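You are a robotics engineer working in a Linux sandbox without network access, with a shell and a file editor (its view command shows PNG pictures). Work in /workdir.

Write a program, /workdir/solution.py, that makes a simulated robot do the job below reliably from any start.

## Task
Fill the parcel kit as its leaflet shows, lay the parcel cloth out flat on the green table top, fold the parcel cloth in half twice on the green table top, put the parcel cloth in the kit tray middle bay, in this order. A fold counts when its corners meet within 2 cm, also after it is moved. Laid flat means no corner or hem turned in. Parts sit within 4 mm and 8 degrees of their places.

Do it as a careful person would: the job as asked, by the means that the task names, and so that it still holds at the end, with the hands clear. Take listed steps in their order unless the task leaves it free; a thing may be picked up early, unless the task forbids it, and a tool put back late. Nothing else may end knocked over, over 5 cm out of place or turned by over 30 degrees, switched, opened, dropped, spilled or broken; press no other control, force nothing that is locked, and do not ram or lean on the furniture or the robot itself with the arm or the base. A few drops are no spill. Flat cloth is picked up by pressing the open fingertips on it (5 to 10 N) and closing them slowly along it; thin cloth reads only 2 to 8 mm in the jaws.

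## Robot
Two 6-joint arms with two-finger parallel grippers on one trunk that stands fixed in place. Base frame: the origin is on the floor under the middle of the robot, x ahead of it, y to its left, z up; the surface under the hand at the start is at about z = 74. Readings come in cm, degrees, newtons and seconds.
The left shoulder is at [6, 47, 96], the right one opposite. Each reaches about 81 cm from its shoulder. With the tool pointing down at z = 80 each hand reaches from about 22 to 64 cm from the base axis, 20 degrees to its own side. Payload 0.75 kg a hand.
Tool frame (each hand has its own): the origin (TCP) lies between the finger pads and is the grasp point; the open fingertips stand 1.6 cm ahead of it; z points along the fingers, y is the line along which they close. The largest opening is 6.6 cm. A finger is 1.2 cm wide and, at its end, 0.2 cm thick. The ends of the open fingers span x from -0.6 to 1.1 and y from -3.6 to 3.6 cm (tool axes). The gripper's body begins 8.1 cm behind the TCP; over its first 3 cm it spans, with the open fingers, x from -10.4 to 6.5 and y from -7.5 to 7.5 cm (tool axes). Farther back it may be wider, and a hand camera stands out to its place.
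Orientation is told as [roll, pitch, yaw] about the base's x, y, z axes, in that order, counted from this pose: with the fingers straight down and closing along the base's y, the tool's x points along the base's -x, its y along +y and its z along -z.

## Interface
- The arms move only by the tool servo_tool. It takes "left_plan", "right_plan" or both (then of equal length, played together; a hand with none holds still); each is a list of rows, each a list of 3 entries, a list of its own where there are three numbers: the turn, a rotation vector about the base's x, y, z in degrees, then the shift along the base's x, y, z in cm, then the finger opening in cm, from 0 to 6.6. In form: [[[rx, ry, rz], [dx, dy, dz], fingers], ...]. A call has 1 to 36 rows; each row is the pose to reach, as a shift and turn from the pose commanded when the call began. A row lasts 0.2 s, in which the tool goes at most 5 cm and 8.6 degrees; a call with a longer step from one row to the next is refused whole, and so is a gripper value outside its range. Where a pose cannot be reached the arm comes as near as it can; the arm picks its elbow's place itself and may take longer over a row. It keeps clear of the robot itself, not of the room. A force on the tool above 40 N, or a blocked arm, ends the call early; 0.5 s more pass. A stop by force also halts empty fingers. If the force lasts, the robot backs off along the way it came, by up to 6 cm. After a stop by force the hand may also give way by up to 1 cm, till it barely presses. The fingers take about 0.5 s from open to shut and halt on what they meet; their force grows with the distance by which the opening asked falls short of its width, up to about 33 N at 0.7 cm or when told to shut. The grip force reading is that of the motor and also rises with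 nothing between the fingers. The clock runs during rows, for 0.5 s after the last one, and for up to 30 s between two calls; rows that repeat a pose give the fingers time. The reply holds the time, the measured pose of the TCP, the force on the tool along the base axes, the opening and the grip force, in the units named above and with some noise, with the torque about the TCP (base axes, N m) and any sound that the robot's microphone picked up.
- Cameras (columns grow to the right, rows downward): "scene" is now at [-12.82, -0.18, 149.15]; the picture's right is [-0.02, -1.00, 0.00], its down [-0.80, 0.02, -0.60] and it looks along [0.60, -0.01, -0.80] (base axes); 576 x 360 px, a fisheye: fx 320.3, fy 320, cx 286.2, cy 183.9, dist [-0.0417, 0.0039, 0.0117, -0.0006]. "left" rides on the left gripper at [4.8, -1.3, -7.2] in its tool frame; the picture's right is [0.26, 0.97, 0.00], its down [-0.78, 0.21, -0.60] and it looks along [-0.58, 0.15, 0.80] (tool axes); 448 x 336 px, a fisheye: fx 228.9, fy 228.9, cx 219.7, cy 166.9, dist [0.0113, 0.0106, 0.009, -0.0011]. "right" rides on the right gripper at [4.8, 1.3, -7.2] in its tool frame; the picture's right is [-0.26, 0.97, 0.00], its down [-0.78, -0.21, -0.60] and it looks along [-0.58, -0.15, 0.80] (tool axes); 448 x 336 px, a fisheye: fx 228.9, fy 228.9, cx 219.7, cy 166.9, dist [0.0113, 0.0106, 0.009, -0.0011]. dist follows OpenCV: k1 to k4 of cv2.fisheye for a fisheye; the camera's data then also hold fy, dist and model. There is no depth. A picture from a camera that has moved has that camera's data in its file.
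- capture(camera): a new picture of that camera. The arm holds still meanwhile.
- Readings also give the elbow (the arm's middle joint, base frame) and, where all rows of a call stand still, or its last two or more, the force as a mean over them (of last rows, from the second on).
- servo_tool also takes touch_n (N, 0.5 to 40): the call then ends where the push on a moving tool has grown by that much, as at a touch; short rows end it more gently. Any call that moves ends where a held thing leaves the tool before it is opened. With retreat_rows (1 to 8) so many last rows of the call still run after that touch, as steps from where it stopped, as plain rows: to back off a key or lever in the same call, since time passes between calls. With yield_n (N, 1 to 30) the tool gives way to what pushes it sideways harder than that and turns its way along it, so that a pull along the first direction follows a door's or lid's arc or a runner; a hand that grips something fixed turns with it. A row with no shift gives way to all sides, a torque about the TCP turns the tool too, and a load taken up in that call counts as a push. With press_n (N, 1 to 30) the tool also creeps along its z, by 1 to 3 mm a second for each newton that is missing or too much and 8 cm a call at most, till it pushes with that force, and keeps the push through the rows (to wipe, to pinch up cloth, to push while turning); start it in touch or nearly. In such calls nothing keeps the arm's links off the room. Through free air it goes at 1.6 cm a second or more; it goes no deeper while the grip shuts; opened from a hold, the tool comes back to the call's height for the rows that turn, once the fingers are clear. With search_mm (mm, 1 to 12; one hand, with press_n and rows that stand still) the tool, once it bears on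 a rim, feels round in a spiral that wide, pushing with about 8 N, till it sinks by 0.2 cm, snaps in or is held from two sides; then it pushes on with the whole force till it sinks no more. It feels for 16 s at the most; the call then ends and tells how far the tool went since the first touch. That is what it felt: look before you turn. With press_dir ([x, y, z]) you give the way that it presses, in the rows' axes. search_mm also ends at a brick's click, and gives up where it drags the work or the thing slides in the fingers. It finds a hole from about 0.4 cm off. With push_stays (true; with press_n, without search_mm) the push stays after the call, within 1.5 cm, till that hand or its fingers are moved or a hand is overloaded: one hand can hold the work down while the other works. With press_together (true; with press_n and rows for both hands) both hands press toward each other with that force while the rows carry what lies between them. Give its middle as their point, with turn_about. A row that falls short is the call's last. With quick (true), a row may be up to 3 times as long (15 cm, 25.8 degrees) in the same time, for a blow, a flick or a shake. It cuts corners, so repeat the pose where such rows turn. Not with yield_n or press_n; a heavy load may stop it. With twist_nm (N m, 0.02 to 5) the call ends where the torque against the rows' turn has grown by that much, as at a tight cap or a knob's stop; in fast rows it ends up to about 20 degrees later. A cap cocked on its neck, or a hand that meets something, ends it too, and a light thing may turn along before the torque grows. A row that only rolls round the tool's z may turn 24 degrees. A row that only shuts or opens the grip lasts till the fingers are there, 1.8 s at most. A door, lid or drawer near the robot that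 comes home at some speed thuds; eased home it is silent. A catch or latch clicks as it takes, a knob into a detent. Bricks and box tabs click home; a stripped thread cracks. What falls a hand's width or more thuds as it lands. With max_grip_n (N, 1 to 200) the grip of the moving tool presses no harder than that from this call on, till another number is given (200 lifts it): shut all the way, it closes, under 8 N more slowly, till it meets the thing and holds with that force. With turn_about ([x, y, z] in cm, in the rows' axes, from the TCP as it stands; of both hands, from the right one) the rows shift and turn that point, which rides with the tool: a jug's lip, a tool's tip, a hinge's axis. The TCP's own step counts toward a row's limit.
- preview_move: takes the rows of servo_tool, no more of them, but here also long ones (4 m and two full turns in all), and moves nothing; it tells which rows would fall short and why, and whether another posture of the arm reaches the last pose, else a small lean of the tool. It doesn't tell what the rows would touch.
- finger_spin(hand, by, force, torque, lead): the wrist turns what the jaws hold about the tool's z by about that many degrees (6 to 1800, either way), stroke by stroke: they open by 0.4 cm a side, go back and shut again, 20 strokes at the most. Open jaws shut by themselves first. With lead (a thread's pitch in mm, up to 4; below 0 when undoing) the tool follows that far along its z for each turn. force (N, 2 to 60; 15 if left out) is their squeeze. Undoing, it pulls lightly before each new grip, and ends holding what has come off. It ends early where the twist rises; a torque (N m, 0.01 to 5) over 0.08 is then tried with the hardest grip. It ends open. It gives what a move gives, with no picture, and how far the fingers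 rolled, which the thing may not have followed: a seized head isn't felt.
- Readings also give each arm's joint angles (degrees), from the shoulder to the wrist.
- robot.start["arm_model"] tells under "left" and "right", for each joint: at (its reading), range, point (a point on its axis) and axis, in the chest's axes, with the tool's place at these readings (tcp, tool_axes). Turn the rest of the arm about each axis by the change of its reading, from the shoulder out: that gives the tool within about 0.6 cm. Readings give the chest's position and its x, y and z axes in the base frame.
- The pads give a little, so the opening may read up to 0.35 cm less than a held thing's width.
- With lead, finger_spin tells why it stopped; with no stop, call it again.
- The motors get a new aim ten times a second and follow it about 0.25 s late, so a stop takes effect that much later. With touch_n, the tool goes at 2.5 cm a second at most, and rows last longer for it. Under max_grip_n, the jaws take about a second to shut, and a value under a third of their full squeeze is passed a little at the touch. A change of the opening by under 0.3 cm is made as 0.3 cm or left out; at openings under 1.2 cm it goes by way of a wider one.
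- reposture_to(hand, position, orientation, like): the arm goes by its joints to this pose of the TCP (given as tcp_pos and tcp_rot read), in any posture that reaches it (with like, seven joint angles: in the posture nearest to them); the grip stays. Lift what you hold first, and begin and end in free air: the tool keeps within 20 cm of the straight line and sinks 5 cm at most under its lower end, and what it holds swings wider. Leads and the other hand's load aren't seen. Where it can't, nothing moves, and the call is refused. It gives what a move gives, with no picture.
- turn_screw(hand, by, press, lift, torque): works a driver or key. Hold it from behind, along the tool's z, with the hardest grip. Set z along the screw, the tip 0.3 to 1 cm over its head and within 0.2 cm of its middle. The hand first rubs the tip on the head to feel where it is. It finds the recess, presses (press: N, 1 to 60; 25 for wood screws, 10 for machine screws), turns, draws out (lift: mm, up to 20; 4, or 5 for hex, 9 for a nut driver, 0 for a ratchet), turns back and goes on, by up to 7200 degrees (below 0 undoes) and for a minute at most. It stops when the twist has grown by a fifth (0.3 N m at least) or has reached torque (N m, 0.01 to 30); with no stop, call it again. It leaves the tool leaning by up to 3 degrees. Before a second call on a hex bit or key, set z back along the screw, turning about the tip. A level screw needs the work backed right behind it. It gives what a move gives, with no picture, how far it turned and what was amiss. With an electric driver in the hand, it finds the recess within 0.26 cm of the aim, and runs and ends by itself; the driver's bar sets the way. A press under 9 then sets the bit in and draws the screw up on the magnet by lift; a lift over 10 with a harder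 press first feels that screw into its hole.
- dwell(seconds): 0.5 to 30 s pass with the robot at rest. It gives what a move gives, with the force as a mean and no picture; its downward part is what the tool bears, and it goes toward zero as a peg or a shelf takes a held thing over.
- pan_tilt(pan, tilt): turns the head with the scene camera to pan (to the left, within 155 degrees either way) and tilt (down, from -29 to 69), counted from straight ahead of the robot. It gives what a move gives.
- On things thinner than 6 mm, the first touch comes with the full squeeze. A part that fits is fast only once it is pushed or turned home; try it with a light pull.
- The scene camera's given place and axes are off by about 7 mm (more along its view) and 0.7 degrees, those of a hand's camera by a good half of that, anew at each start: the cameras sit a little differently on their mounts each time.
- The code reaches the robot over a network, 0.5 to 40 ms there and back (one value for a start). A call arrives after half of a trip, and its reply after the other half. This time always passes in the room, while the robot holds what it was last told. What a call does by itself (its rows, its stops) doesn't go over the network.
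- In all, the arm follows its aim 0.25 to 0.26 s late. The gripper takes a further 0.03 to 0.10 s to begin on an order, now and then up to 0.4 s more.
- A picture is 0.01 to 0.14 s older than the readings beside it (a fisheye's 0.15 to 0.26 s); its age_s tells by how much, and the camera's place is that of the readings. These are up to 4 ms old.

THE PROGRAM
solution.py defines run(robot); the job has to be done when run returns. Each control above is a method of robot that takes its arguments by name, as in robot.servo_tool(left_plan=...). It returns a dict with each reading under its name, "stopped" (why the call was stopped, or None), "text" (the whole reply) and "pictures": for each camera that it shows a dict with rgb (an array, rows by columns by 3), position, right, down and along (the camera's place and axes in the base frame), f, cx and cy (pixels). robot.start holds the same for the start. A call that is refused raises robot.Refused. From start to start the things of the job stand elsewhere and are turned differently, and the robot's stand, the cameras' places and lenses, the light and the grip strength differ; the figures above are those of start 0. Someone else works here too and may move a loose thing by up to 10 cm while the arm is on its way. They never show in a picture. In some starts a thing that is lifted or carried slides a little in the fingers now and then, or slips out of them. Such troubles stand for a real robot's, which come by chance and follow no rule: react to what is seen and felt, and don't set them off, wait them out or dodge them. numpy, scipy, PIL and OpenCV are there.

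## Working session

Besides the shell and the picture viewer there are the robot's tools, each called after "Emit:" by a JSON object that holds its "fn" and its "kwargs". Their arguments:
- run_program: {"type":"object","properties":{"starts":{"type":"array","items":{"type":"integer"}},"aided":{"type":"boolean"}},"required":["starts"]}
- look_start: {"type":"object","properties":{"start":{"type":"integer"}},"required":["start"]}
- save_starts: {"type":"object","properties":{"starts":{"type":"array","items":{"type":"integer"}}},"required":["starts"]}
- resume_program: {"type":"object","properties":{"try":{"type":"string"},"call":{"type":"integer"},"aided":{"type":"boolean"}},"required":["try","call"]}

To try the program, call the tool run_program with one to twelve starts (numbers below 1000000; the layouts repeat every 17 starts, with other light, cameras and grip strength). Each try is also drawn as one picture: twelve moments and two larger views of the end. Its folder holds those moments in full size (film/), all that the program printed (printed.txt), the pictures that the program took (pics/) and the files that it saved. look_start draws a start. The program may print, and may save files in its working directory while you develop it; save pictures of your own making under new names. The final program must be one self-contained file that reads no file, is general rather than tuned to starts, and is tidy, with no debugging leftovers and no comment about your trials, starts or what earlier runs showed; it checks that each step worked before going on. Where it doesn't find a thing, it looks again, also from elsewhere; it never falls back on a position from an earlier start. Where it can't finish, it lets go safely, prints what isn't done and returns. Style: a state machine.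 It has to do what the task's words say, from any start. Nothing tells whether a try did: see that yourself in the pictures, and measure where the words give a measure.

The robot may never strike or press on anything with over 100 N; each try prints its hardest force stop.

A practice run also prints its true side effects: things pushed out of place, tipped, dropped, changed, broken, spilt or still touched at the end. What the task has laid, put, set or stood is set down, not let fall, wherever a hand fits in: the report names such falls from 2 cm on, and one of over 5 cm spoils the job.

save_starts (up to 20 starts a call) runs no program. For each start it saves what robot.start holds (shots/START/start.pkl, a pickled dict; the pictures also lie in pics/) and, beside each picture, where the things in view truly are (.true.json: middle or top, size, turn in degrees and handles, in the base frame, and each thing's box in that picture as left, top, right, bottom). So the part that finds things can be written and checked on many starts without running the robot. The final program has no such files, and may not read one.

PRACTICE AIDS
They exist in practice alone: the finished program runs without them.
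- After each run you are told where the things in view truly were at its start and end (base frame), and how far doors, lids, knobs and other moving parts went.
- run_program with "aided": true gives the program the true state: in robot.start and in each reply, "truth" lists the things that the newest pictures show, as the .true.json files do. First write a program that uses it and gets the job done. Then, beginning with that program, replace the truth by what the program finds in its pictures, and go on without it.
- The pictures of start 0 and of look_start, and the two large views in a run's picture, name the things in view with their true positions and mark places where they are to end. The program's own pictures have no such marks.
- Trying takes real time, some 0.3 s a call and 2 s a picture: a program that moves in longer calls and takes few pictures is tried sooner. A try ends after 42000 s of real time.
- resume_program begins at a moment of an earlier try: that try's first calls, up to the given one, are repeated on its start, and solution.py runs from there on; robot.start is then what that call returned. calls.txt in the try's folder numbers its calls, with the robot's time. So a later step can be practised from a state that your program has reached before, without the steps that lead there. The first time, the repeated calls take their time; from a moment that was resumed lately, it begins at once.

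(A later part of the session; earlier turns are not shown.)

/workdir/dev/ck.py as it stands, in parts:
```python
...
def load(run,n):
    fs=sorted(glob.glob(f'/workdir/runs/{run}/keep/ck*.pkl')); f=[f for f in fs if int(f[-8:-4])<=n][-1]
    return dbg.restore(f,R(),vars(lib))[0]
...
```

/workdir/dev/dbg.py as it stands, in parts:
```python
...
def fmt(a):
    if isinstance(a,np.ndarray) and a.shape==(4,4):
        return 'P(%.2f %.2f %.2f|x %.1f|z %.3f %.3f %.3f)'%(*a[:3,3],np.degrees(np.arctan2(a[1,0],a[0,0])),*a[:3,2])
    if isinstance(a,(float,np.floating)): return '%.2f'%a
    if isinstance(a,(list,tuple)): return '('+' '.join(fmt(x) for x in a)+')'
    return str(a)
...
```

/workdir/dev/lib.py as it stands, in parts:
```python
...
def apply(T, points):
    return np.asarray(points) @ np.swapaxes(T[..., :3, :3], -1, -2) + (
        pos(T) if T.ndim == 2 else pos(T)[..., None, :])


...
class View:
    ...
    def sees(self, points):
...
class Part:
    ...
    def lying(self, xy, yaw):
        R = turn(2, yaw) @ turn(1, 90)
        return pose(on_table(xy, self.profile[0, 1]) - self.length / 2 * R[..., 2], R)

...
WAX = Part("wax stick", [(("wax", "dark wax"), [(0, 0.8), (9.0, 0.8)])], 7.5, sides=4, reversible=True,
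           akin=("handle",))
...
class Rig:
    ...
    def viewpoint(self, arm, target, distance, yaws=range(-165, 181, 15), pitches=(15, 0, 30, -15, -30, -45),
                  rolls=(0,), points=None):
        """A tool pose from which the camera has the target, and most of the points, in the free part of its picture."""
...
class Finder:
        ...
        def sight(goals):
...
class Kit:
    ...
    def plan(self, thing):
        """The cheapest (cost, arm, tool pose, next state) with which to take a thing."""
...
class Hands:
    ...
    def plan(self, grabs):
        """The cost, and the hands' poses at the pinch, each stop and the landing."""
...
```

View /workdir/pics/a.png

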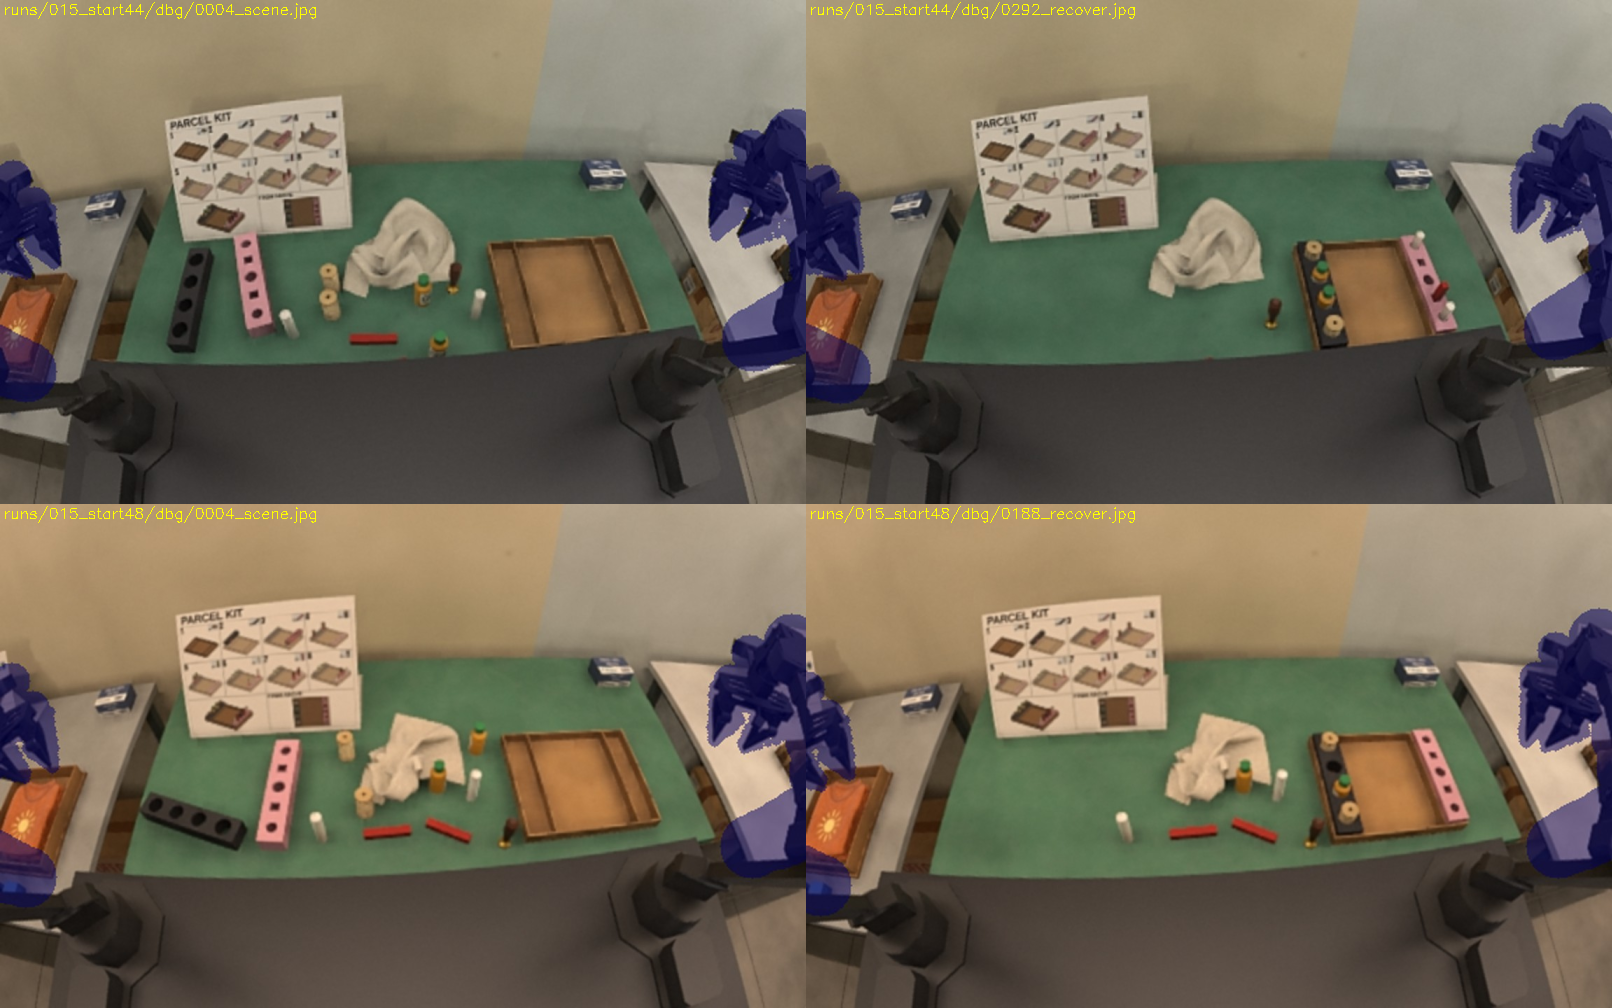

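```bash
cd /workdir && python3 - <<'E'
import json,glob
for s in range(17):
    fs=glob.glob(f'shots/{s}/pics/*.true.json')+glob.glob(f'shots/{s}/*.true.json')
    seen={}
    for f in fs:
        d=json.load(open(f)); d=d if isinstance(d,list) else d.get('things',d)
        for t in d:
            c=t.get('centre') or t.get('middle')
            if c and c[0]<26 and t['name'] in('wax stick','gum bottle','candle','thread reel','parcel seal'): seen[(t['name'],tuple(c))]=t.get('yaw')
    print(s,len(fs),seen)
E
grep -n "class Part" -A135 src/b_vision.py
```

```text
0 3 {('gum bottle', (25.4, 0.3, 77.9)): 121.0, ('candle', (20.9, 21.1, 78.2)): -86.0, ('wax stick', (23.5, 11.9, 74.8)): -105.0}
1 3 {}
2 3 {('gum bottle', (25.6, -10.5, 77.9)): -49.0, ('wax stick', (21.4, 7.4, 74.8)): -69.0}
3 3 {('gum bottle', (25.3, -24.5, 77.9)): 9.0, ('candle', (24.9, 7.0, 78.2)): -88.0, ('wax stick', (20.5, -5.8, 74.8)): -104.0}
4 3 {('gum bottle', (24.9, -26.0, 77.9)): -90.0}
5 3 {('gum bottle', (22.6, -16.5, 77.9)): -58.0, ('gum bottle', (24.3, -25.6, 77.9)): 27.0, ('wax stick', (20.2, -2.3, 74.8)): -81.0}
6 3 {('parcel seal', (25.0, -13.8, 78.2)): -7.0}
7 3 {('gum bottle', (24.6, -5.7, 77.9)): -103.0}
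8 3 {}
9 3 {('candle', (25.7, 10.6, 78.2)): -56.0, ('wax stick', (25.2, -4.3, 74.8)): -90.0}
10 3 {('gum bottle', (22.5, -8.9, 77.9)): -84.0, ('wax stick', (20.1, 1.2, 74.8)): -77.0}
11 3 {('thread reel', (24.0, 37.1, 77.1)): -99.0, ('wax stick', (21.8, 3.1, 74.8)): -106.0}
12 3 {('gum bottle', (25.1, -11.0, 77.9)): -71.0}
13 3 {('thread reel', (23.3, 3.3, 77.1)): -104.0, ('gum bottle', (21.7, -17.8, 77.9)): -96.0, ('wax stick', (24.2, -9.3, 74.8)): -98.0}
14 3 {}
15 3 {('gum bottle', (21.9, 7.8, 77.9)): -46.0, ('candle', (23.2, 2.6, 78.2)): -62.0, ('wax stick', (20.0, -5.3, 74.8)): -95.0}
16 3 {('wax stick', (25.3, 2.3, 74.8)): -101.0}
350:class Part:
351-    """A slim part along z, its origin in its foot, made of convex pieces.
352-
353-    A piece is (materials, [(z, radius), ...]); grip is the height at which it is held;
354-    akin are the materials that it resembles in some light.
355-    """
356-
357-    squeeze, give = 14, 0.6
358-
359-    def __init__(self, name, pieces, grip, sides=24, reversible=False, akin=()):
360-        self.name, self.pieces, self.grip, self.sides, self.reversible = name, pieces, grip, sides, reversible
361-        self.akin = akin
362-        self.profile = np.array([level for _, levels in pieces for level in levels])
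363-        self.length, self.radius = self.profile.max(0)
364-        self.materials = tuple({m for materials, _ in pieces for m in materials})
365-        self.width = 2 * np.interp(grip, *self.profile.T)
366-        corners = ring(sides) / np.cos(np.pi / sides) ** (sides == 4)
367-        self.hulls = [np.vstack([r * corners + z * Z for z, r in levels]) for _, levels in pieces]
368-        self.skin = np.vstack([self.radius * ring(6) + z * Z for z in np.linspace(0, self.length, 5)])
369-
370-    def distance(self, points):
371-        radial = np.abs(points[..., :2]).max(-1) if self.sides == 4 else norm(points[..., :2])
372-        return box_distance(np.stack([radial, points[..., 2] - self.length / 2], -1), (self.radius, self.length / 2))
373-
374-    def likeness(self, view):
375-        return view.share(*self.materials) + 0.45 * view.share(*self.akin)
376-
377-    def edges(self, T, eye):
378-        """Points on the outline and on square ends as seen from eye, with the directions along and across them."""
379-        ray = unit(apply(T, self.length / 2 * Z) - eye)
380-        across = unit(np.cross(ray, X if abs(ray[0]) < 0.8 else Y))
381-        axes = np.array([across, np.cross(ray, across), ray]).T
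382-
383-        def flat(points):
384-            local = (points - eye) @ axes
385-            return local[:, :2] / np.maximum(local[:, 2:], 0.5)
386-
387-        corners = [apply(T, hull) for hull in self.hulls]
388-        corners = [c[cv2.convexHull(np.float32(1000 * flat(c)), returnPoints=False).ravel()] for c in corners]
389-        points, along, outward = [], [], []
390-        for own in corners:
391-            sides = np.roll(own, -1, 0) - own
392-            counts = np.maximum(norm(np.cross(sides, unit(own - eye))) / 0.22, 1).astype(int)
393-            index = np.repeat(np.arange(len(own)), counts)
394-            share = (np.arange(len(index)) - (np.cumsum(counts) - counts)[index] + 0.5) / counts[index]
395-            p = own[index] + share[:, None] * sides[index]
396-            n = unit(np.cross(sides[index], p - eye))
397-            n *= np.sign(((p - own.mean(0)) * n).sum(1))[:, None]
398-            free = np.ones(len(p), bool)
399-            for other in corners:
400-                if other is not own:
401-                    polygon = flat(other)
402-                    side = np.roll(polygon, -1, 0) - polygon
403-                    offset = flat(p + 0.1 * n)[:, None] - polygon
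404-                    cross = side[:, 0] * offset[..., 1] - side[:, 1] * offset[..., 0]
405-                    free &= (cross > 0).any(1) & (cross < 0).any(1)
406-            points.append(p[free])
407-            along.append(unit(sides[index])[free])
408-            outward.append(n[free])
409-        for end, side in itertools.product((0, 1), (X, Y, -X, -Y) * (self.sides == 4)):
410-            middle = apply(T, self.radius * side + end * self.length * Z)
411-            normal, line = T[:3, :3] @ side, T[:3, :3] @ np.cross(Z, side)
412-            if min(unit(eye - middle) @ normal, unit(eye - middle) @ T[:3, 2] * (2 * end - 1)) > 0.2:
413-                points.append(middle + np.linspace(-0.8, 0.8, 7)[:, None] * self.radius * line)
414-                along.append([line] * 7)
415-                outward.append([normal] * 7)
416-        return np.vstack(points), np.vstack(along), np.vstack(outward)
417-
418-    def respond(self, view, T, profile, width):
419-        """How much each place along each profile looks like this part's outline."""
420-        own = self.likeness(view)
421-        inside = (profile(-3, own) + profile(-5, own) + profile(-7, own)) / 3
422-        outside = (profile(3, own) + profile(5, own) + profile(7, own)) / 3
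423-        near, far = profile(-1) + profile(-2), profile(1) + profile(2)
424-        step = norm(near - far) / ((near + far).mean(-1) / 2 + 30)
425-        return np.sqrt(np.clip(inside + 0.05, 0, 0.7) * (1 - 0.8 * outside) * step / 0.03)
426-
427-    def score(self, view, feet, axes):
428-        """For many placements: colour evidence for the part (about -1 to 1), and how much of it is in view."""
429-        rays = unit(feet + axes * self.length / 2 - view.eye)
430-        side = unit(np.cross(axes, rays) + 1e-4 * X)
431-        up = np.cross(rays, side)
432-        slant = np.abs((axes * rays).sum(-1))[:, None]
433-        rim = np.maximum(0.35, 2.2 * norm(feet - view.eye)[:, None] / view.lens[0])
434-        inner, outer = [], []
435-        for (materials, levels), z in itertools.product(self.pieces, np.linspace(0.04, 0.96, 9) * self.length):
436-            if levels[0][0] <= z < levels[-1][0]:
437-                r = np.interp(z, *np.array(levels).T)
438-                middle = feet + z * axes
439-                inner += [(materials, middle + s * r * side) for s in (-0.55, 0, 0.55)]
440-                outer += [middle + s * (self.radius + rim) * side for s in (-1, 1)]
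441-        for z, s in ((0, -1), (self.length, 1)):
442-            outer += [feet + z * axes + s * (self.radius * slant + rim) * up + k * self.radius * side
443-                      for k in (-0.6, -0.2, 0.2, 0.6)]
444-        own = self.likeness(view)
445-        points = np.array([p for _, p in inner])
446-        pixels, seen = view.pixel(points), view.sees(points)
447-        inside = sample(own, pixels)
448-        if len(self.pieces) > 1:
449-            for materials, _ in self.pieces:
450-                rows = [m == materials for m, _ in inner]
451-                inside[rows] = (inside[rows] + sample(view.share(*materials), pixels[rows])) / 2
452-        outer = np.array(outer)
453-        seen_outside = view.sees(outer)
454-        outside = (sample(own, view.pixel(outer)) * seen_outside).sum(0) / np.maximum(seen_outside.sum(0), 1)
455-        value = (inside * seen).sum(0) / np.maximum(seen.sum(0), 1) - outside
456-        return value, np.minimum(seen.mean(0), seen_outside.mean(0)) ** 2
457-
458-    def lying(self, xy, yaw):
459-        R = turn(2, yaw) @ turn(1, 90)
460-        return pose(on_table(xy, self.profile[0, 1]) - self.length / 2 * R[..., 2], R)
461-
462-    def rate(self, views, poses):
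463-        values, weights = np.array([self.score(view, pos(poses), poses[:, :3, 2]) for view in views]).swapaxes(0, 1)
464-        return (values * weights).sum(0) / (weights.sum(0) + 0.15)
465-
466-    def search(self, views, spots, lying, count=4):
467-        """The likeliest (score, pose) on the table at these spots, standing or lying."""
468-        height = self.radius if lying else 0.55 * self.length
469-        middles = on_table(spots, height)
470-        votes = [(sample(view.share(*self.materials), view.pixel(middles)) - 0.3) * view.sees(middles)
471-                 for view in views]
472-        spots = spots[np.sum(votes, 0) > 0]
473-        if not len(spots):
474-            return []
475-        if lying:
476-            spots = spots[::1 + len(spots) // 700]
477-            yaws = np.arange(0, 180 if self.reversible else 360, 10)
478-            poses = self.lying(np.repeat(spots, len(yaws), 0), np.tile(yaws, len(spots)))
479-        else:
480-            poses = pose(on_table(spots))
481-        scores = self.rate(views, poses)
482-        middles = pos(poses) + self.length / 2 * poses[:, :3, 2]
483-        best = []
484-        while len(best) < count and scores.max() > 0.15:
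485-            k = scores.argmax()
```

```bash
cd /workdir && sed -n 1,135p src/b_vision.py; grep -n "^BOTTLE\|^REEL\|^CANDLE\|^WAX\|^SEAL" -A3 src/b_vision.py; cat dev/ck.py
```

```text
# ---------------------------------------------------------------- pictures

# Each material runs from a lit to a shaded end in (log R/G, log G/B, log G), all taken
# relative to the table top in the same picture; the last number is its spread in colour.
MATERIALS = {
    "table": ((0.00, 0.00, 0.15), (0.04, -0.01, -0.9), 0.050),
    "black": ((0.37, -0.21, -0.5), (0.35, -0.17, -1.9), 0.055),
    "robot": ((0.36, -0.13, -0.6), (0.33, -0.05, -2.2), 0.055),
    "pink": ((0.63, -0.26, 0.35), (0.72, -0.27, -0.6), 0.045),
    "cavity": ((0.75, -0.28, -0.6), (0.95, -0.28, -1.5), 0.060),
    "wood": ((0.61, 0.17, 0.25), (0.72, 0.30, -0.9), 0.045),
    "thread": ((0.50, 0.12, 0.45), (0.50, 0.15, -0.5), 0.045),
    "amber": ((0.62, 0.50, 0.25), (0.70, 1.15, -0.4), 0.085),
    "cap": ((-0.20, 0.16, 0.25), (-0.42, 0.30, -0.5), 0.070),
    "white": ((0.35, -0.14, 0.90), (0.35, -0.12, -0.2), 0.030),
    "tinted": ((0.34, -0.05, 0.45), (0.28, 0.08, -0.35), 0.032),
    "cloth": ((0.41, -0.10, 0.70), (0.42, -0.05, -0.6), 0.030),
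    "wax": ((0.85, -0.20, 0.05), (1.50, -0.03, -0.9), 0.085),
    "dark wax": ((1.08, -0.09, -1.1), (1.70, 0.05, -2.0), 0.110),
    "handle": ((0.62, -0.05, -0.5), (0.78, 0.12, -1.4), 0.075),
}
STAND = (np.array([-30.0, -59.0, 0.0]), np.array([17.9, 59.0, 83.7]))


class View:
    """A picture, the pose of its camera, and which pixels the robot itself hides."""

    def __init__(self, picture, frame, reference=None):
        self.lens = tuple(picture[k] for k in ("f", "fy", "cx", "cy", "dist"))
        self.frame = frame
        self.rgb = np.asarray(picture["rgb"], np.uint8)
        self.hidden = np.zeros(self.rgb.shape[:2], np.uint8)
        self.arm = self.q = None
        self.floor = 0.0
        logs = self.logs().reshape(-1, 3)[::5]
        green = logs[(logs[:, 0] < -0.14) & (logs[:, 1] > 0.05) & (logs[:, 2] > 3.8)]
        if len(green) < 0.02 * len(logs) and reference is not None:
            self.reference = reference
        else:
            green = green[norm(green[:, :2] - np.median(green[:, :2], 0)) < 0.08]
            self.reference = np.median(green, 0)
        self.maps = None

    def logs(self):
        L = np.log(cv2.GaussianBlur(self.rgb.astype(np.float32), (0, 0), 0.7) + 4)
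        return np.dstack([L[..., 0] - L[..., 1], L[..., 1] - L[..., 2], L[..., 1]])

    def share(self, *materials):
        """For each pixel, the chance that it shows one of these materials."""
        if self.maps is None:
            colour = self.logs() - self.reference.astype(np.float32)
            noise = 0.015 * np.exp(-np.minimum(colour[..., 2], 0))
            odds = {}
            for name, (lit, shaded, spread) in MATERIALS.items():
                scale = np.float32([1 / spread, 1 / spread, 1 / 0.16])
                way = np.float32(np.subtract(shaded, lit)) * scale
                miss = (colour - np.float32(lit)) * scale
                miss -= np.clip(miss @ way / (way @ way), 0, 1)[..., None] * way
                widen = 1 + (noise / spread) ** 2
                square = (miss[..., 0] ** 2 + miss[..., 1] ** 2) / widen + miss[..., 2] ** 2
                odds[name] = (1 + square / 6) ** -4.5
            total = sum(odds.values()) + 0.004
            self.maps = {name: np.uint8(255 * value / total) for name, value in odds.items()}
        return sum(self.maps[name].astype(np.float32) for name in materials) / 255

    def covered(self):
        """For each pixel, how surely it shows something other than the green top; glare bleaches colours."""
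        logs = self.logs()
        glare = np.clip((logs[..., 2] - 5.25) / 0.2, 0, 1)
        return np.clip((logs[..., 0] - np.float32(self.reference[0]) + 0.13 * glare - 0.15) / 0.2, 0, 1)

    @property
    def eye(self):
        return pos(self.frame)

    def pixel(self, points):
        local = (np.asarray(points) - self.eye) @ self.frame[:3, :3]
        f, fy, cx, cy, k = self.lens
        radius = norm(local[..., :2]) + 1e-9
        angle = np.minimum(np.arctan2(radius, local[..., 2]), 1.6)
        a2 = angle * angle
        bent = angle * (1 + a2 * (k[0] + a2 * (k[1] + a2 * (k[2] + a2 * k[3])))) / radius
        return np.stack([cx + f * bent * local[..., 0], cy + fy * bent * local[..., 1]], -1)

    def hide(self, points, grow=0):
        """Marks the convex body with these corners as hidden."""
        a, b = np.triu_indices(len(points), 1)
        share = np.linspace(0, 1, 5)[:, None, None]
        pixels = self.pixel((points[a] * share + points[b] * (1 - share)).reshape(-1, 3))
        hull = cv2.convexHull(np.int32(pixels.round()))
        cv2.fillConvexPoly(self.hidden, hull, 1)
        if grow:
            cv2.polylines(self.hidden, [hull], True, 1, 2 * grow)

    def hide_fingers(self, T, opening):
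        for finger in finger_points(opening, (TIP, -5, -7)):
            self.hide(apply(T, finger), 4)
        dark = cv2.morphologyEx(np.uint8(self.share("black", "robot") > 0.3), cv2.MORPH_OPEN, np.ones((3, 3)))
        self.hidden &= cv2.dilate(cv2.morphologyEx(dark, cv2.MORPH_CLOSE, np.ones((9, 9))), np.ones((7, 7)))

    def hide_balls(self, centres, radii):
        for (u, v), size in zip(self.pixel(centres), self.lens[0] * radii / norm(centres - self.eye)):
            cv2.circle(self.hidden, (int(u), int(v)), int(size) + 2, 1, -1)

    def sees(self, points):
        u = self.pixel(points)
        height, width = self.hidden.shape
        inside = (u > 2).all(-1) & (u < (width - 3, height - 3)).all(-1)
        inside &= norm(u - self.lens[2:4]) < 1.08 * self.lens[0]
        rays = points - self.eye
        drop = np.clip((STAND[1][2] - self.eye[2]) / np.minimum(rays[..., 2], -1e-6), 0, 1)
        behind_stand = (drop < 1) & (self.eye[0] + drop * rays[..., 0] < STAND[1][0])
        inside &= points[..., 2] > self.floor
        return inside & ~behind_stand & (sample(self.hidden, u, cv2.INTER_NEAREST) == 0)


def sample(image, pixels, how=cv2.INTER_LINEAR):
    flat = np.float32(pixels).reshape(-1, 2)
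    count = len(flat)
    flat = np.vstack([flat, np.zeros((1024 - count % 1024, 2), np.float32)]).reshape(-1, 1024, 2)
    values = cv2.remap(image, flat, None, how, borderMode=cv2.BORDER_REPLICATE)
    return values.reshape((-1,) + image.shape[2:])[:count].reshape(np.shape(pixels)[:-1] + image.shape[2:])


class Chart:
    """A grid over a level patch, rows along x and columns along y."""

    def __init__(self, low, high, step):
        self.low, self.step = np.array(low[:2], float), step
        axes = [np.arange(a, b, step) for a, b in zip(low[:2], high[:2])]
        self.xy = mesh(*axes).reshape(len(axes[0]), len(axes[1]), 2)

    def draw(self, view, image, z):
        """The image as it lies at height z, and where the view sees it."""
        points = on_table(self.xy, z - TABLE)
558:REEL = Part("thread reel", [(("thread",), [(0, 1.68), (6.2, 1.68)])], 5.5, reversible=True, akin=("wood",))
559:BOTTLE = Part("gum bottle", [(("amber", "cloth"), [(0, 1.6), (5.4, 1.6), (6.3, 1.05)]),
560-                             (("cap",), [(6.3, 1.05), (7.9, 1.05)])], 5.2, akin=("white", "tinted"))
561:CANDLE = Part("candle", [(("white", "tinted"), [(0, 1.0), (8.0, 1.0)])], 6.7, akin=("cloth",))
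562:WAX = Part("wax stick", [(("wax", "dark wax"), [(0, 0.8), (9.0, 0.8)])], 7.5, sides=4, reversible=True,
563-           akin=("handle",))
564:SEAL = Part("parcel seal", [(("amber",), [(0, 1.22), (0.45, 1.22), (1.0, 0.55)]), (("amber",), [(1.0, 0.5), (1.7, 0.5)]),
565-                            (("handle",), [(1.7, 0.6), (5.0, 1.25), (7.6, 1.15), (8.4, 0.45)])], 6.6)
566-LEAFLET = Leaflet()
567-
# load a checkpoint offline: job=load('009_start15',36)
import sys,pickle,json,glob,time; sys.path.insert(0,'/workdir/dev')
import dbg; dbg.QUIET[0]=True
import lib; from lib import *
from PIL import Image
from cam import mont
class R:
    class Refused(Exception): pass
def load(run,n):
    fs=sorted(glob.glob(f'/workdir/runs/{run}/keep/ck*.pkl')); f=[f for f in fs if int(f[-8:-4])<=n][-1]
    return dbg.restore(f,R(),vars(lib))[0]
def shot(job,run,name):
    """the program's picture pics/NAME as a view"""
    p=json.load(open(f'/workdir/runs/{run}/pics/{name}.json')); p['rgb']=np.array(Image.open(f'/workdir/runs/{run}/pics/{name}.png').convert('RGB')); return p
def view_at(run,n,width=6.6,job=None):
    d=f'/workdir/runs/{run}'; caps=[int(l.split()[0]) for l in open(d+'/calls.txt') if ' capture' in l]
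    pics=[f.split('/')[-1][:-4] for f in sorted(glob.glob(d+'/pics/*.png')) if '/000_' not in f]
    job=job or load(run,n-1); name=pics[caps.index(n)]; p=shot(job,run,name)
    if 'scene' in name: return job,View(p,job.rig.calibration.scene if job.rig.calibration else camera_pose(p),job.rig.reference)
    a=getattr(job.rig,name[4:]); m0=job.rig.calibration.mounts[job.rig.arms.index(a)]
    st=pickle.load(open(f'/workdir/shots/{int(run.split("start")[1])}/start.pkl','rb')); a0=Arm(a.name,st)
    off=pos(camera_pose(st['pictures'][a.name]))-pos(a0.fk(a0.q)@m0)
    a.q=a.ik(shifted(camera_pose(p),-off)@inv(m0))[0]
    v=View(p,a.tcp@a.mount,job.rig.reference); v.arm=a; v.hide_fingers(a.tcp,width); return job,v
```

```bash
cd /workdir && python3 - <<'E'
import sys; sys.path.insert(0,'/workdir/dev')
from ck import *
import glob,pickle
for f in sorted(glob.glob('runs/015_start44/keep/ck*.pkl'))[:34:3]:
    job=load('015_start44',int(f[-8:-4])); print(f[-8:-4],[(t['centre'],t['yaw']) for t in dbg.STATE.get('truth') or [] if t['name']=='wax stick'])
E
ls runs/015_start44; grep -n "wax" runs/015_start44/*.txt | grep -v log.txt | cut -c1-250 | head; sed -n 1,200p src/a_base.py | grep -n "def hand" -B45 -A32
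```

```text
0000 []
0041 [([26.3, 2.9, 74.8], -93.0)]
0090 [([20.1, 1.2, 74.8], -77.0), ([26.3, 2.9, 74.8], -93.0)]
0120 [([20.1, 1.2, 74.8], -77.0), ([26.3, 2.9, 74.8], -93.0)]
0154 [([20.1, 1.2, 74.8], -77.0), ([26.3, 2.9, 74.8], -93.0)]
0178 [([20.1, 1.2, 74.8], -77.0), ([26.3, 2.9, 74.8], -93.0)]
0209 [([20.1, 1.2, 74.8], -77.0), ([26.3, 2.9, 74.8], -93.0)]
0235 [([20.1, 1.2, 74.8], -77.0), ([26.4, 2.8, 79.6], 179.0)]
0259 [([20.1, 1.2, 74.8], -77.0), ([28.6, -50.4, 78.9], -180.0)]
0277 [([20.1, 1.2, 74.8], -77.0), ([28.6, -50.4, 78.9], -180.0)]
0292 [([20.1, 1.2, 74.8], -77.0), ([28.6, -50.4, 78.9], -180.0)]
0310 [([20.1, 1.2, 74.8], -77.0), ([28.6, -50.4, 78.9], -180.0)]
calls.txt
dbg
film
film.png
keep
log.txt
pics
printed.txt
solution.py
runs/015_start44/printed.txt:2:Not done: the wax stick is not in its place; the parcel seal is not in its place; the cloth is not laid flat; its first fold is not made; its second fold is not made; it is not in the middle bay
```

```bash
cd /workdir && cat src/a_base.py | sed -n 95,326p; sed -n 486,500p src/b_vision.py
```

```text
    xy = np.asarray(xy, float)[..., :2]
    return np.concatenate([xy, np.broadcast_to(TABLE + height, xy.shape[:-1])[..., None]], -1)


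def tool(yaw, pitch=0.0, roll=0.0):
    """Tool orientation; a positive pitch raises the hand camera's side."""
    return turn(2, yaw) @ turn(1, pitch) @ turn(0, roll) @ DOWN


def swing(a, b):
    """The shortest rotation that takes direction a to direction b."""
    axis = np.cross(a, b)
    return rot(unit(axis) * np.degrees(np.arctan2(norm(axis), a @ b)))


def mesh(*axes):
    return np.stack(np.meshgrid(*axes, indexing="ij"), -1).reshape(-1, len(axes))


def around(centre, radius, step):
    span = np.arange(-round(radius / step), round(radius / step) + 1) * step
    offsets = mesh(span, span)
    return np.asarray(centre)[:2] + offsets[norm(offsets) <= radius + 1e-6]


# ---------------------------------------------------------------- one arm

def finger_points(opening, depths):
    """Corners and mid-sides of both wedge-shaped fingers at these tool z."""
    points = []
    for z in depths:
        back = TIP - z
        low, high = max(-0.6 - 0.33 * back, -3.0), min(1.1 + 0.35 * back, 3.5)
        thick = min(0.2 + 0.42 * back, 3.8)
        points.append(mesh(np.linspace(low, high, 3 + int(back / 2)), opening / 2 + np.array([0, thick]), [z]))
    one = np.vstack(points)
    return one, one * [1, -1, 1]


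def lowest_tip(poses, opening=0.0):
    return apply(poses, mesh((-0.6, 1.1), (-opening / 2, opening / 2), [TIP]))[..., 2].min(-1)


def backed(poses, distance):
    return poses @ pose(-distance * Z)


class Arm:
    """Kinematics, shape, calibration and servo state of one arm."""

    BODY = np.array([[x, y, -9.2, 2.4] for x in (-1.3, 1.3) for y in (-5.6, -2.8, 0, 2.8, 5.6)]
                    + [[-8.6, 0, -11.3, 3.0], [-5.0, 0, -12.0, 1.8], [5.2, 0, -7.9, 2.0]]
                    + [[0, 0, z, 4.0] for z in (-13.5, -17.0, -20.5)])

    def __init__(self, name, start):
        model = start["arm_model"][name]
        points, at = np.array(model["point"]), np.array(model["at"])
        self.name = name
        self.sign = np.sign(model["axis"][0][2])
        self.shoulder = points[1] + start["chest position"]
        upper = points[3] - points[1]
        self.lengths = norm(np.array([upper, points[5] - points[3], model["tcp"] - points[5]]))
        outward = upper @ turn(2, self.sign * at[0])[:, 0]
        self.crank = np.degrees(np.arctan2(outward, upper[2])) - at[1]
        self.low, self.high = np.array(model["range"])[[0, 1, 3, 4, 5, 6]].T + [[3], [-3]]
        self.low[[0, 2, 3, 4]], self.high[[0, 2, 3]] = (-100, 21, -110, 13), (110, 160, 110)
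        self.offsets = np.zeros(6)
        self.read(start)
        mount = inv(self.fk(self.q)) @ camera_pose(start["pictures"][name])
        self.mount = pose((4.83, 1.28 * np.sign(mount[1, 3]), -7.25), mount[:3, :3])
        self.command = pose(np.array(start[name + "_tcp_pos"]) + 0.9 * Z, DOWN)
        self.grip = OPEN
        self.load = self.held = self.taken = self.sight = None
        self.verified = False
        self.leads = np.zeros(6)
        # Per joint: friction's dead band, sag per N m of weight, and what else it trails by just here.
        self.trail = np.array([[0.23, 0.43, 0.43, 0.14, 0.11, 0.38], [0, 0.14, 0.15, 0.9, 0.9, 0], [0] * 6])
        self.doubt = np.diag(np.r_[[0.3] * 6, 0.25 * self.trail[0], [0, 0.04, 0.04, 0.4, 0.4, 0.4], [0.1] * 6] ** 2)
        self.park = pose([24, 58 * np.sign(self.shoulder[1]), 106], tool(20 * np.sign(self.shoulder[1])))

    def read(self, reply):
        roll, pitch, yaw = reply[self.name + "_tcp_rot"]
        self.q = self.ik(pose(reply[self.name + "_tcp_pos"], tool(yaw, pitch, roll)))[0]
        self.width = reply[self.name + "_gripper_width"]
        self.force = np.array(reply[self.name + "_contact_force"])

    @property
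    def joints(self):
        return self.q + self.offsets

    @property
    def tcp(self):
        return self.fk(self.joints)

    def chain(self, q):
        """Elbow, wrist and tool pose."""
        yaw = turn(2, self.sign * q[..., 0])
        elbow = self.shoulder + self.lengths[0] * (yaw @ turn(1, q[..., 1] + self.crank))[..., 2]
        forearm = yaw @ turn(1, q[..., 1] + q[..., 2])
        wrist = elbow + self.lengths[1] * forearm[..., 2]
        R = forearm @ turn(2, self.sign * q[..., 3]) @ turn(1, q[..., 4]) @ turn(2, self.sign * q[..., 5])
        return elbow, wrist, pose(wrist + self.lengths[2] * R[..., 2], R)

    def fk(self, q):
        return self.chain(q)[2]

    def ik(self, T):
        """Joint angles, and how many degrees they keep from their limits (below 0: out of reach)."""
        upper, fore, hand = self.lengths
        wrist = pos(T) - hand * T[..., :3, 2] - self.shoulder
        cosine = (norm(wrist) ** 2 - upper ** 2 - fore ** 2) / (2 * upper * fore)
        bend = np.arccos(np.clip(cosine, -1, 1))
        lean = (np.arctan2(norm(wrist[..., :2]), wrist[..., 2])
                - np.arctan2(fore * np.sin(bend), upper + fore * np.cos(bend)))
        yaw, lean, bend = heading(wrist), np.degrees(lean), np.degrees(bend)
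        M = np.swapaxes(turn(2, yaw) @ turn(1, lean + bend), -1, -2) @ T[..., :3, :3]
        q = np.stack([self.sign * yaw, lean - self.crank, bend + self.crank,
                      self.sign * heading(M[..., :, 2]),
                      np.degrees(np.arccos(np.clip(M[..., 2, 2], -1, 1))),
                      self.sign * np.degrees(np.arctan2(M[..., 2, 1], -M[..., 2, 0]))], -1)
        return q, np.minimum(q - self.offsets - self.low, self.high + self.offsets - q).min(-1)

    def balls(self, T, opening):
        """Centres and radii of balls that cover the arm with its tool at T."""
        fingers = np.vstack(finger_points(opening, (TIP, 0.7, -0.3, -1.5, -3.0, -4.5, -6.0)))
        elbow, wrist, _ = self.chain(self.ik(T)[0])
        share = np.linspace(0, 1, 7)[:, None]
        links = [a[..., None, :] * (1 - share) + b[..., None, :] * share
                 for a, b in ((wrist, elbow), (elbow, (elbow + self.shoulder) / 2))]
        centres = np.concatenate([apply(T, np.vstack([fingers, self.BODY[:, :3]]))] + links, -2)
        return centres, np.r_[np.zeros(len(fingers)), self.BODY[:, 3], [4.0] * 14]

    def hand(self, T):
        """The balls that cover the open hand alone."""
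        centres, radii = self.balls(T, OPEN)
        return centres[:-14], radii[:-14]

    def line(self, A, B, step=3.0):
        """Joint angles along the straight way from A to B, with gentle ends."""
        spin = rotvec(B[:3, :3] @ A[:3, :3].T)
        shares = eased(max(norm(pos(B) - pos(A)) / step, norm(spin) / min(6.5, 4 * step)))
        return self.ik(np.array([pose(pos(A) + s * (pos(B) - pos(A)), rot(s * spin) @ A[:3, :3]) for s in shares]))[0]

    def sweep(self, a, b):
        """Joint angles along the straight way from joint angles a to b."""
        T = self.fk(np.linspace(a, b, 13))
        spins = [norm(rotvec(R)) for R in T[1:, :3, :3] @ T[:-1, :3, :3].swapaxes(1, 2)]
        rows = 12 * max(norm(np.diff(pos(T), axis=0)).max() / 3.8, max(spins) / 6.5)
        return a + eased(rows)[:, None] * (b - a)

    def weight(self, q):
        """The torque of the arm's weight on each joint."""
        elbow, wrist, T = self.chain(q)
        yaw = turn(2, self.sign * q[..., 0])
        forearm = yaw @ turn(1, q[..., 1] + q[..., 2])
        masses = (((self.shoulder + elbow) / 2, 0.8), ((elbow + wrist) / 2, 0.73), (wrist, 0.12),
                  (apply(T, [[-0.5, 0, -11]])[..., 0, :], 0.75))
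        joints = ((yaw[..., 1], self.shoulder, 0), (yaw[..., 1], elbow, 1), (self.sign * forearm[..., 2], wrist, 3),
                  ((forearm @ turn(2, self.sign * q[..., 3]))[..., 1], wrist, 3), (self.sign * T[..., :3, 2], wrist, 3))
        torques = [sum(-0.0981 * mass * np.cross(axis, centre - point)[..., 2] for centre, mass in masses[first:])
                   for axis, point, first in joints]
        return np.stack([0 * torques[0]] + torques, -1)

    def pressing(self, q, force):
        """The joint angles to aim at so that the tool, held up at q, presses straight down."""
        levers = np.degrees(self.fk(q + 0.01 * np.eye(6))[:, 2, 3] - self.fk(q)[2, 3])
        return q - force * levers * self.trail[1]

    def commands(self, path):
        """The poses to command for a path, leading each joint by what it trails."""
        moves = np.diff(np.vstack([self.joints, path]), axis=0)
        leads = np.sign(moves) * (np.abs(moves) > 0.012)
        for k in range(1, len(path)):
            if not moves[k].any():
                leads[k] = leads[k - 1]
        if np.abs(moves).sum(0).max() < 1:
            leads *= np.where(leads * self.leads < 0, 0.65, 1)
        self.leads = leads[-1]
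        share = np.exp(-np.abs(moves).sum(0).max() / 40)
        kept = np.r_[np.ones(18), [share] * 6]
        self.trail[2] *= share
        self.doubt = self.doubt * np.outer(kept, kept) + (1 - share ** 2) * np.diag(
            np.r_[np.zeros(6), 0.15 * self.trail[0], np.zeros(6), [0.11] * 6] ** 2)
        band, sag, rest = self.trail
        return self.fk(path - self.offsets + leads * band - sag * self.weight(path) - rest)

    def learn(self, moved):
        """Updates the supposed command and the trailing from where a free move came to rest."""
        q = self.ik(self.command)[0]
        slopes = [(self.ik(nudged(self.command, 0.01 * e))[0] - q) / 0.01 for e in np.eye(6)]
        factors = np.array([-np.sign(self.leads), self.weight(self.joints), np.ones(6)])
        H = np.hstack([np.array(slopes).T] + [np.diag(f) for f in factors])
        noise = np.diag(np.where((self.leads * moved > 0.03) & (np.abs(self.leads) == 1), 0.05, 1.5 * self.trail[0]) ** 2)
        miss = self.q - q - (factors * self.trail).sum(0)
        spread = H @ self.doubt @ H.T + noise
        log('learn', self.name, miss, 'band', self.trail[0], 'sag', self.trail[1], 'F', self.force) if VERBOSE else 0  # DBG
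        if miss @ inv(spread) @ miss > 60:
            log('learn: outlier', self.name, miss)  # DBG
            self.command = self.fk(q + miss)
            self.distrust()
            return
        gain = self.doubt @ H.T @ inv(spread)
        self.command = nudged(self.command, gain[:6] @ miss)
        self.trail += (gain[6:] @ miss).reshape(3, 6)
        self.trail[0] = np.clip(self.trail[0], 0.02, 1.0)
        self.doubt += np.diag([1e-5] * 6 + [1e-4] * 6 + [0] * 6 + [3e-4] * 6) - gain @ H @ self.doubt

    def resync(self):
        """After a stop the command is only known to be near the reading."""
        self.command = self.fk(self.q - self.trail[1] * self.weight(self.joints))
        self.distrust()

    def distrust(self):
        self.doubt[:6], self.doubt[:, :6] = 0, 0
        self.doubt[:6, :6] = np.diag([1.5] * 3 + [0.8] * 3) ** 2


def nudged(T, by):
    return pose(pos(T) + by[3:], T[:3, :3] @ rot(by[:3]))


def eased(rows):
    """Shares of a way that takes so many rows at full speed, slower at both ends."""
    steps = np.r_[0.45, np.ones(int(np.ceil(max(rows - 1.2, 0)))), 0.55, 0.2]
    return np.cumsum(steps) / steps.sum()


def camera_pose(picture):
    u, _, v = np.linalg.svd(np.array([picture["right"], picture["down"], picture["along"]], float).T)
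    return pose(picture["position"], u @ v)


            best.append((scores[k], poses[k]))
            scores[norm(middles - middles[k]) < (1.8 if lying else 2.5)] = 0
        return best


class Fit:
    """A shape's pose, refined on its edges in some views.

    slack is the doubt about the first pose: degrees about, then cm along, the axes of frame.
    """

    def __init__(self, views, shape, T, slack, reaches=(5, 3, 2), frame=None, trust=4.0):
        frame = pose(pos(T)) if frame is None else frame
        basis = np.kron(np.eye(2), frame[:3, :3])
        basis[3:, :3] = np.radians(np.cross(frame[:3, :3].T, pos(T) - pos(frame))).T
```

```bash
cd /workdir && python3 - <<'E'
import sys; sys.path.insert(0,'/workdir/dev')
from ck import *
job=load('015_start44',259); kit=job.kit
w=[t for t in job.finder.parts if t.shape is WAX and not t.placed][0]
for x in (19.5,19.8,20.1,20.4,20.7):
    row=[]
    for yaw in (-90,-77,-65):
        w.T=WAX.lying((x,1.2),yaw); p=kit.plan(w); row.append((round(float(p[0]),1),p[1] and p[1].name, p[2] is not None and dbg.fmt(p[2])))
    print(x,row)
w.T=WAX.lying((19.25,2.7),103)
for a in job.rig.arms:
    for d in (20,24,28):
        for pit in ((15, 0, 30, -15, -30, -45),(-15,0,-30,15,30)):
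            g=job.rig.viewpoint(a,w.middle,d,pitches=pit,points=apply(w.T,WAX.skin))
            if g is not None:
                a.sight.frame=g@a.mount; print(a.name,d,dbg.fmt(g),a.sight.eye,a.sight.sees(apply(w.T,WAX.skin)).mean())
E
```

```text
19.5 [(inf, None, False), (8.8, 'right', 'P(20.87 -1.09 76.64|x -92.9|z -0.454 0.484 -0.748)'), (6.5, 'right', 'P(21.35 -0.86 76.61|x -87.1|z -0.559 0.519 -0.646)')]
19.8 [(inf, None, False), (7.9, 'right', 'P(21.17 -1.09 76.64|x -92.9|z -0.454 0.484 -0.748)'), (5.9, 'right', 'P(21.65 -0.86 76.61|x -87.1|z -0.559 0.519 -0.646)')]
20.1 [(15.0, 'right', 'P(20.78 3.70 76.33|x -90.0|z -0.407 -0.000 -0.914)'), (7.1, 'right', 'P(21.47 -1.09 76.64|x -92.9|z -0.454 0.484 -0.748)'), (5.2, 'right', 'P(21.58 -1.27 76.18|x 106.7|z -0.397 0.448 -0.801)')]
20.4 [(8.2, 'left', 'P(21.13 3.93 76.43|x -81.6|z -0.382 -0.342 -0.858)'), (6.4, 'right', 'P(21.77 -1.09 76.64|x -92.9|z -0.454 0.484 -0.748)'), (4.2, 'right', 'P(21.84 -1.06 76.43|x -76.7|z -0.432 0.579 -0.692)')]
20.7 [(7.2, 'left', 'P(21.43 3.93 76.43|x -81.6|z -0.382 -0.342 -0.858)'), (5.9, 'right', 'P(22.07 -1.09 76.64|x -92.9|z -0.454 0.484 -0.748)'), (3.5, 'right', 'P(22.14 -1.06 76.43|x -76.7|z -0.432 0.579 -0.692)')]
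left 20 P(22.00 3.95 86.59|x 180.0|z -0.259 0.000 -0.966) [19.59  2.7  94.8 ] 1.0
left 20 P(22.92 3.37 86.38|x 30.0|z -0.224 -0.129 -0.966) [27.66  7.55 92.29] 1.0
left 24 P(21.65 4.64 90.59|x -165.0|z -0.250 -0.067 -0.966) [19.64  2.8  98.8 ] 1.0
left 24 P(24.60 4.34 89.88|x 30.0|z -0.224 -0.129 -0.966) [29.34  8.52 95.78] 1.0
left 28 P(21.71 4.66 94.59|x -165.0|z -0.250 -0.067 -0.966) [ 19.7    2.82 102.8 ] 1.0
left 28 P(25.36 7.04 93.38|x 45.0|z -0.183 -0.183 -0.966) [28.86 12.31 99.28] 1.0
right 20 P(22.33 1.00 86.48|x 180.0|z -0.259 0.000 -0.966) [19.59  2.7  94.8 ] 1.0
right 20 P(22.70 1.66 86.46|x -45.0|z -0.183 0.183 -0.966) [26.11 -4.16 92.29] 1.0
right 24 P(22.40 1.00 90.48|x 180.0|z -0.259 0.000 -0.966) [19.65  2.7  98.8 ] 1.0
right 24 P(24.07 0.29 89.96|x -45.0|z -0.183 0.183 -0.966) [27.49 -5.54 95.78] 1.0
right 28 P(22.46 1.00 94.48|x 180.0|z -0.259 0.000 -0.966) [ 19.72   2.7  102.8 ] 1.0
right 28 P(25.45 -1.09 93.45|x -45.0|z -0.183 0.183 -0.966) [28.86 -6.91 99.28] 1.0
```

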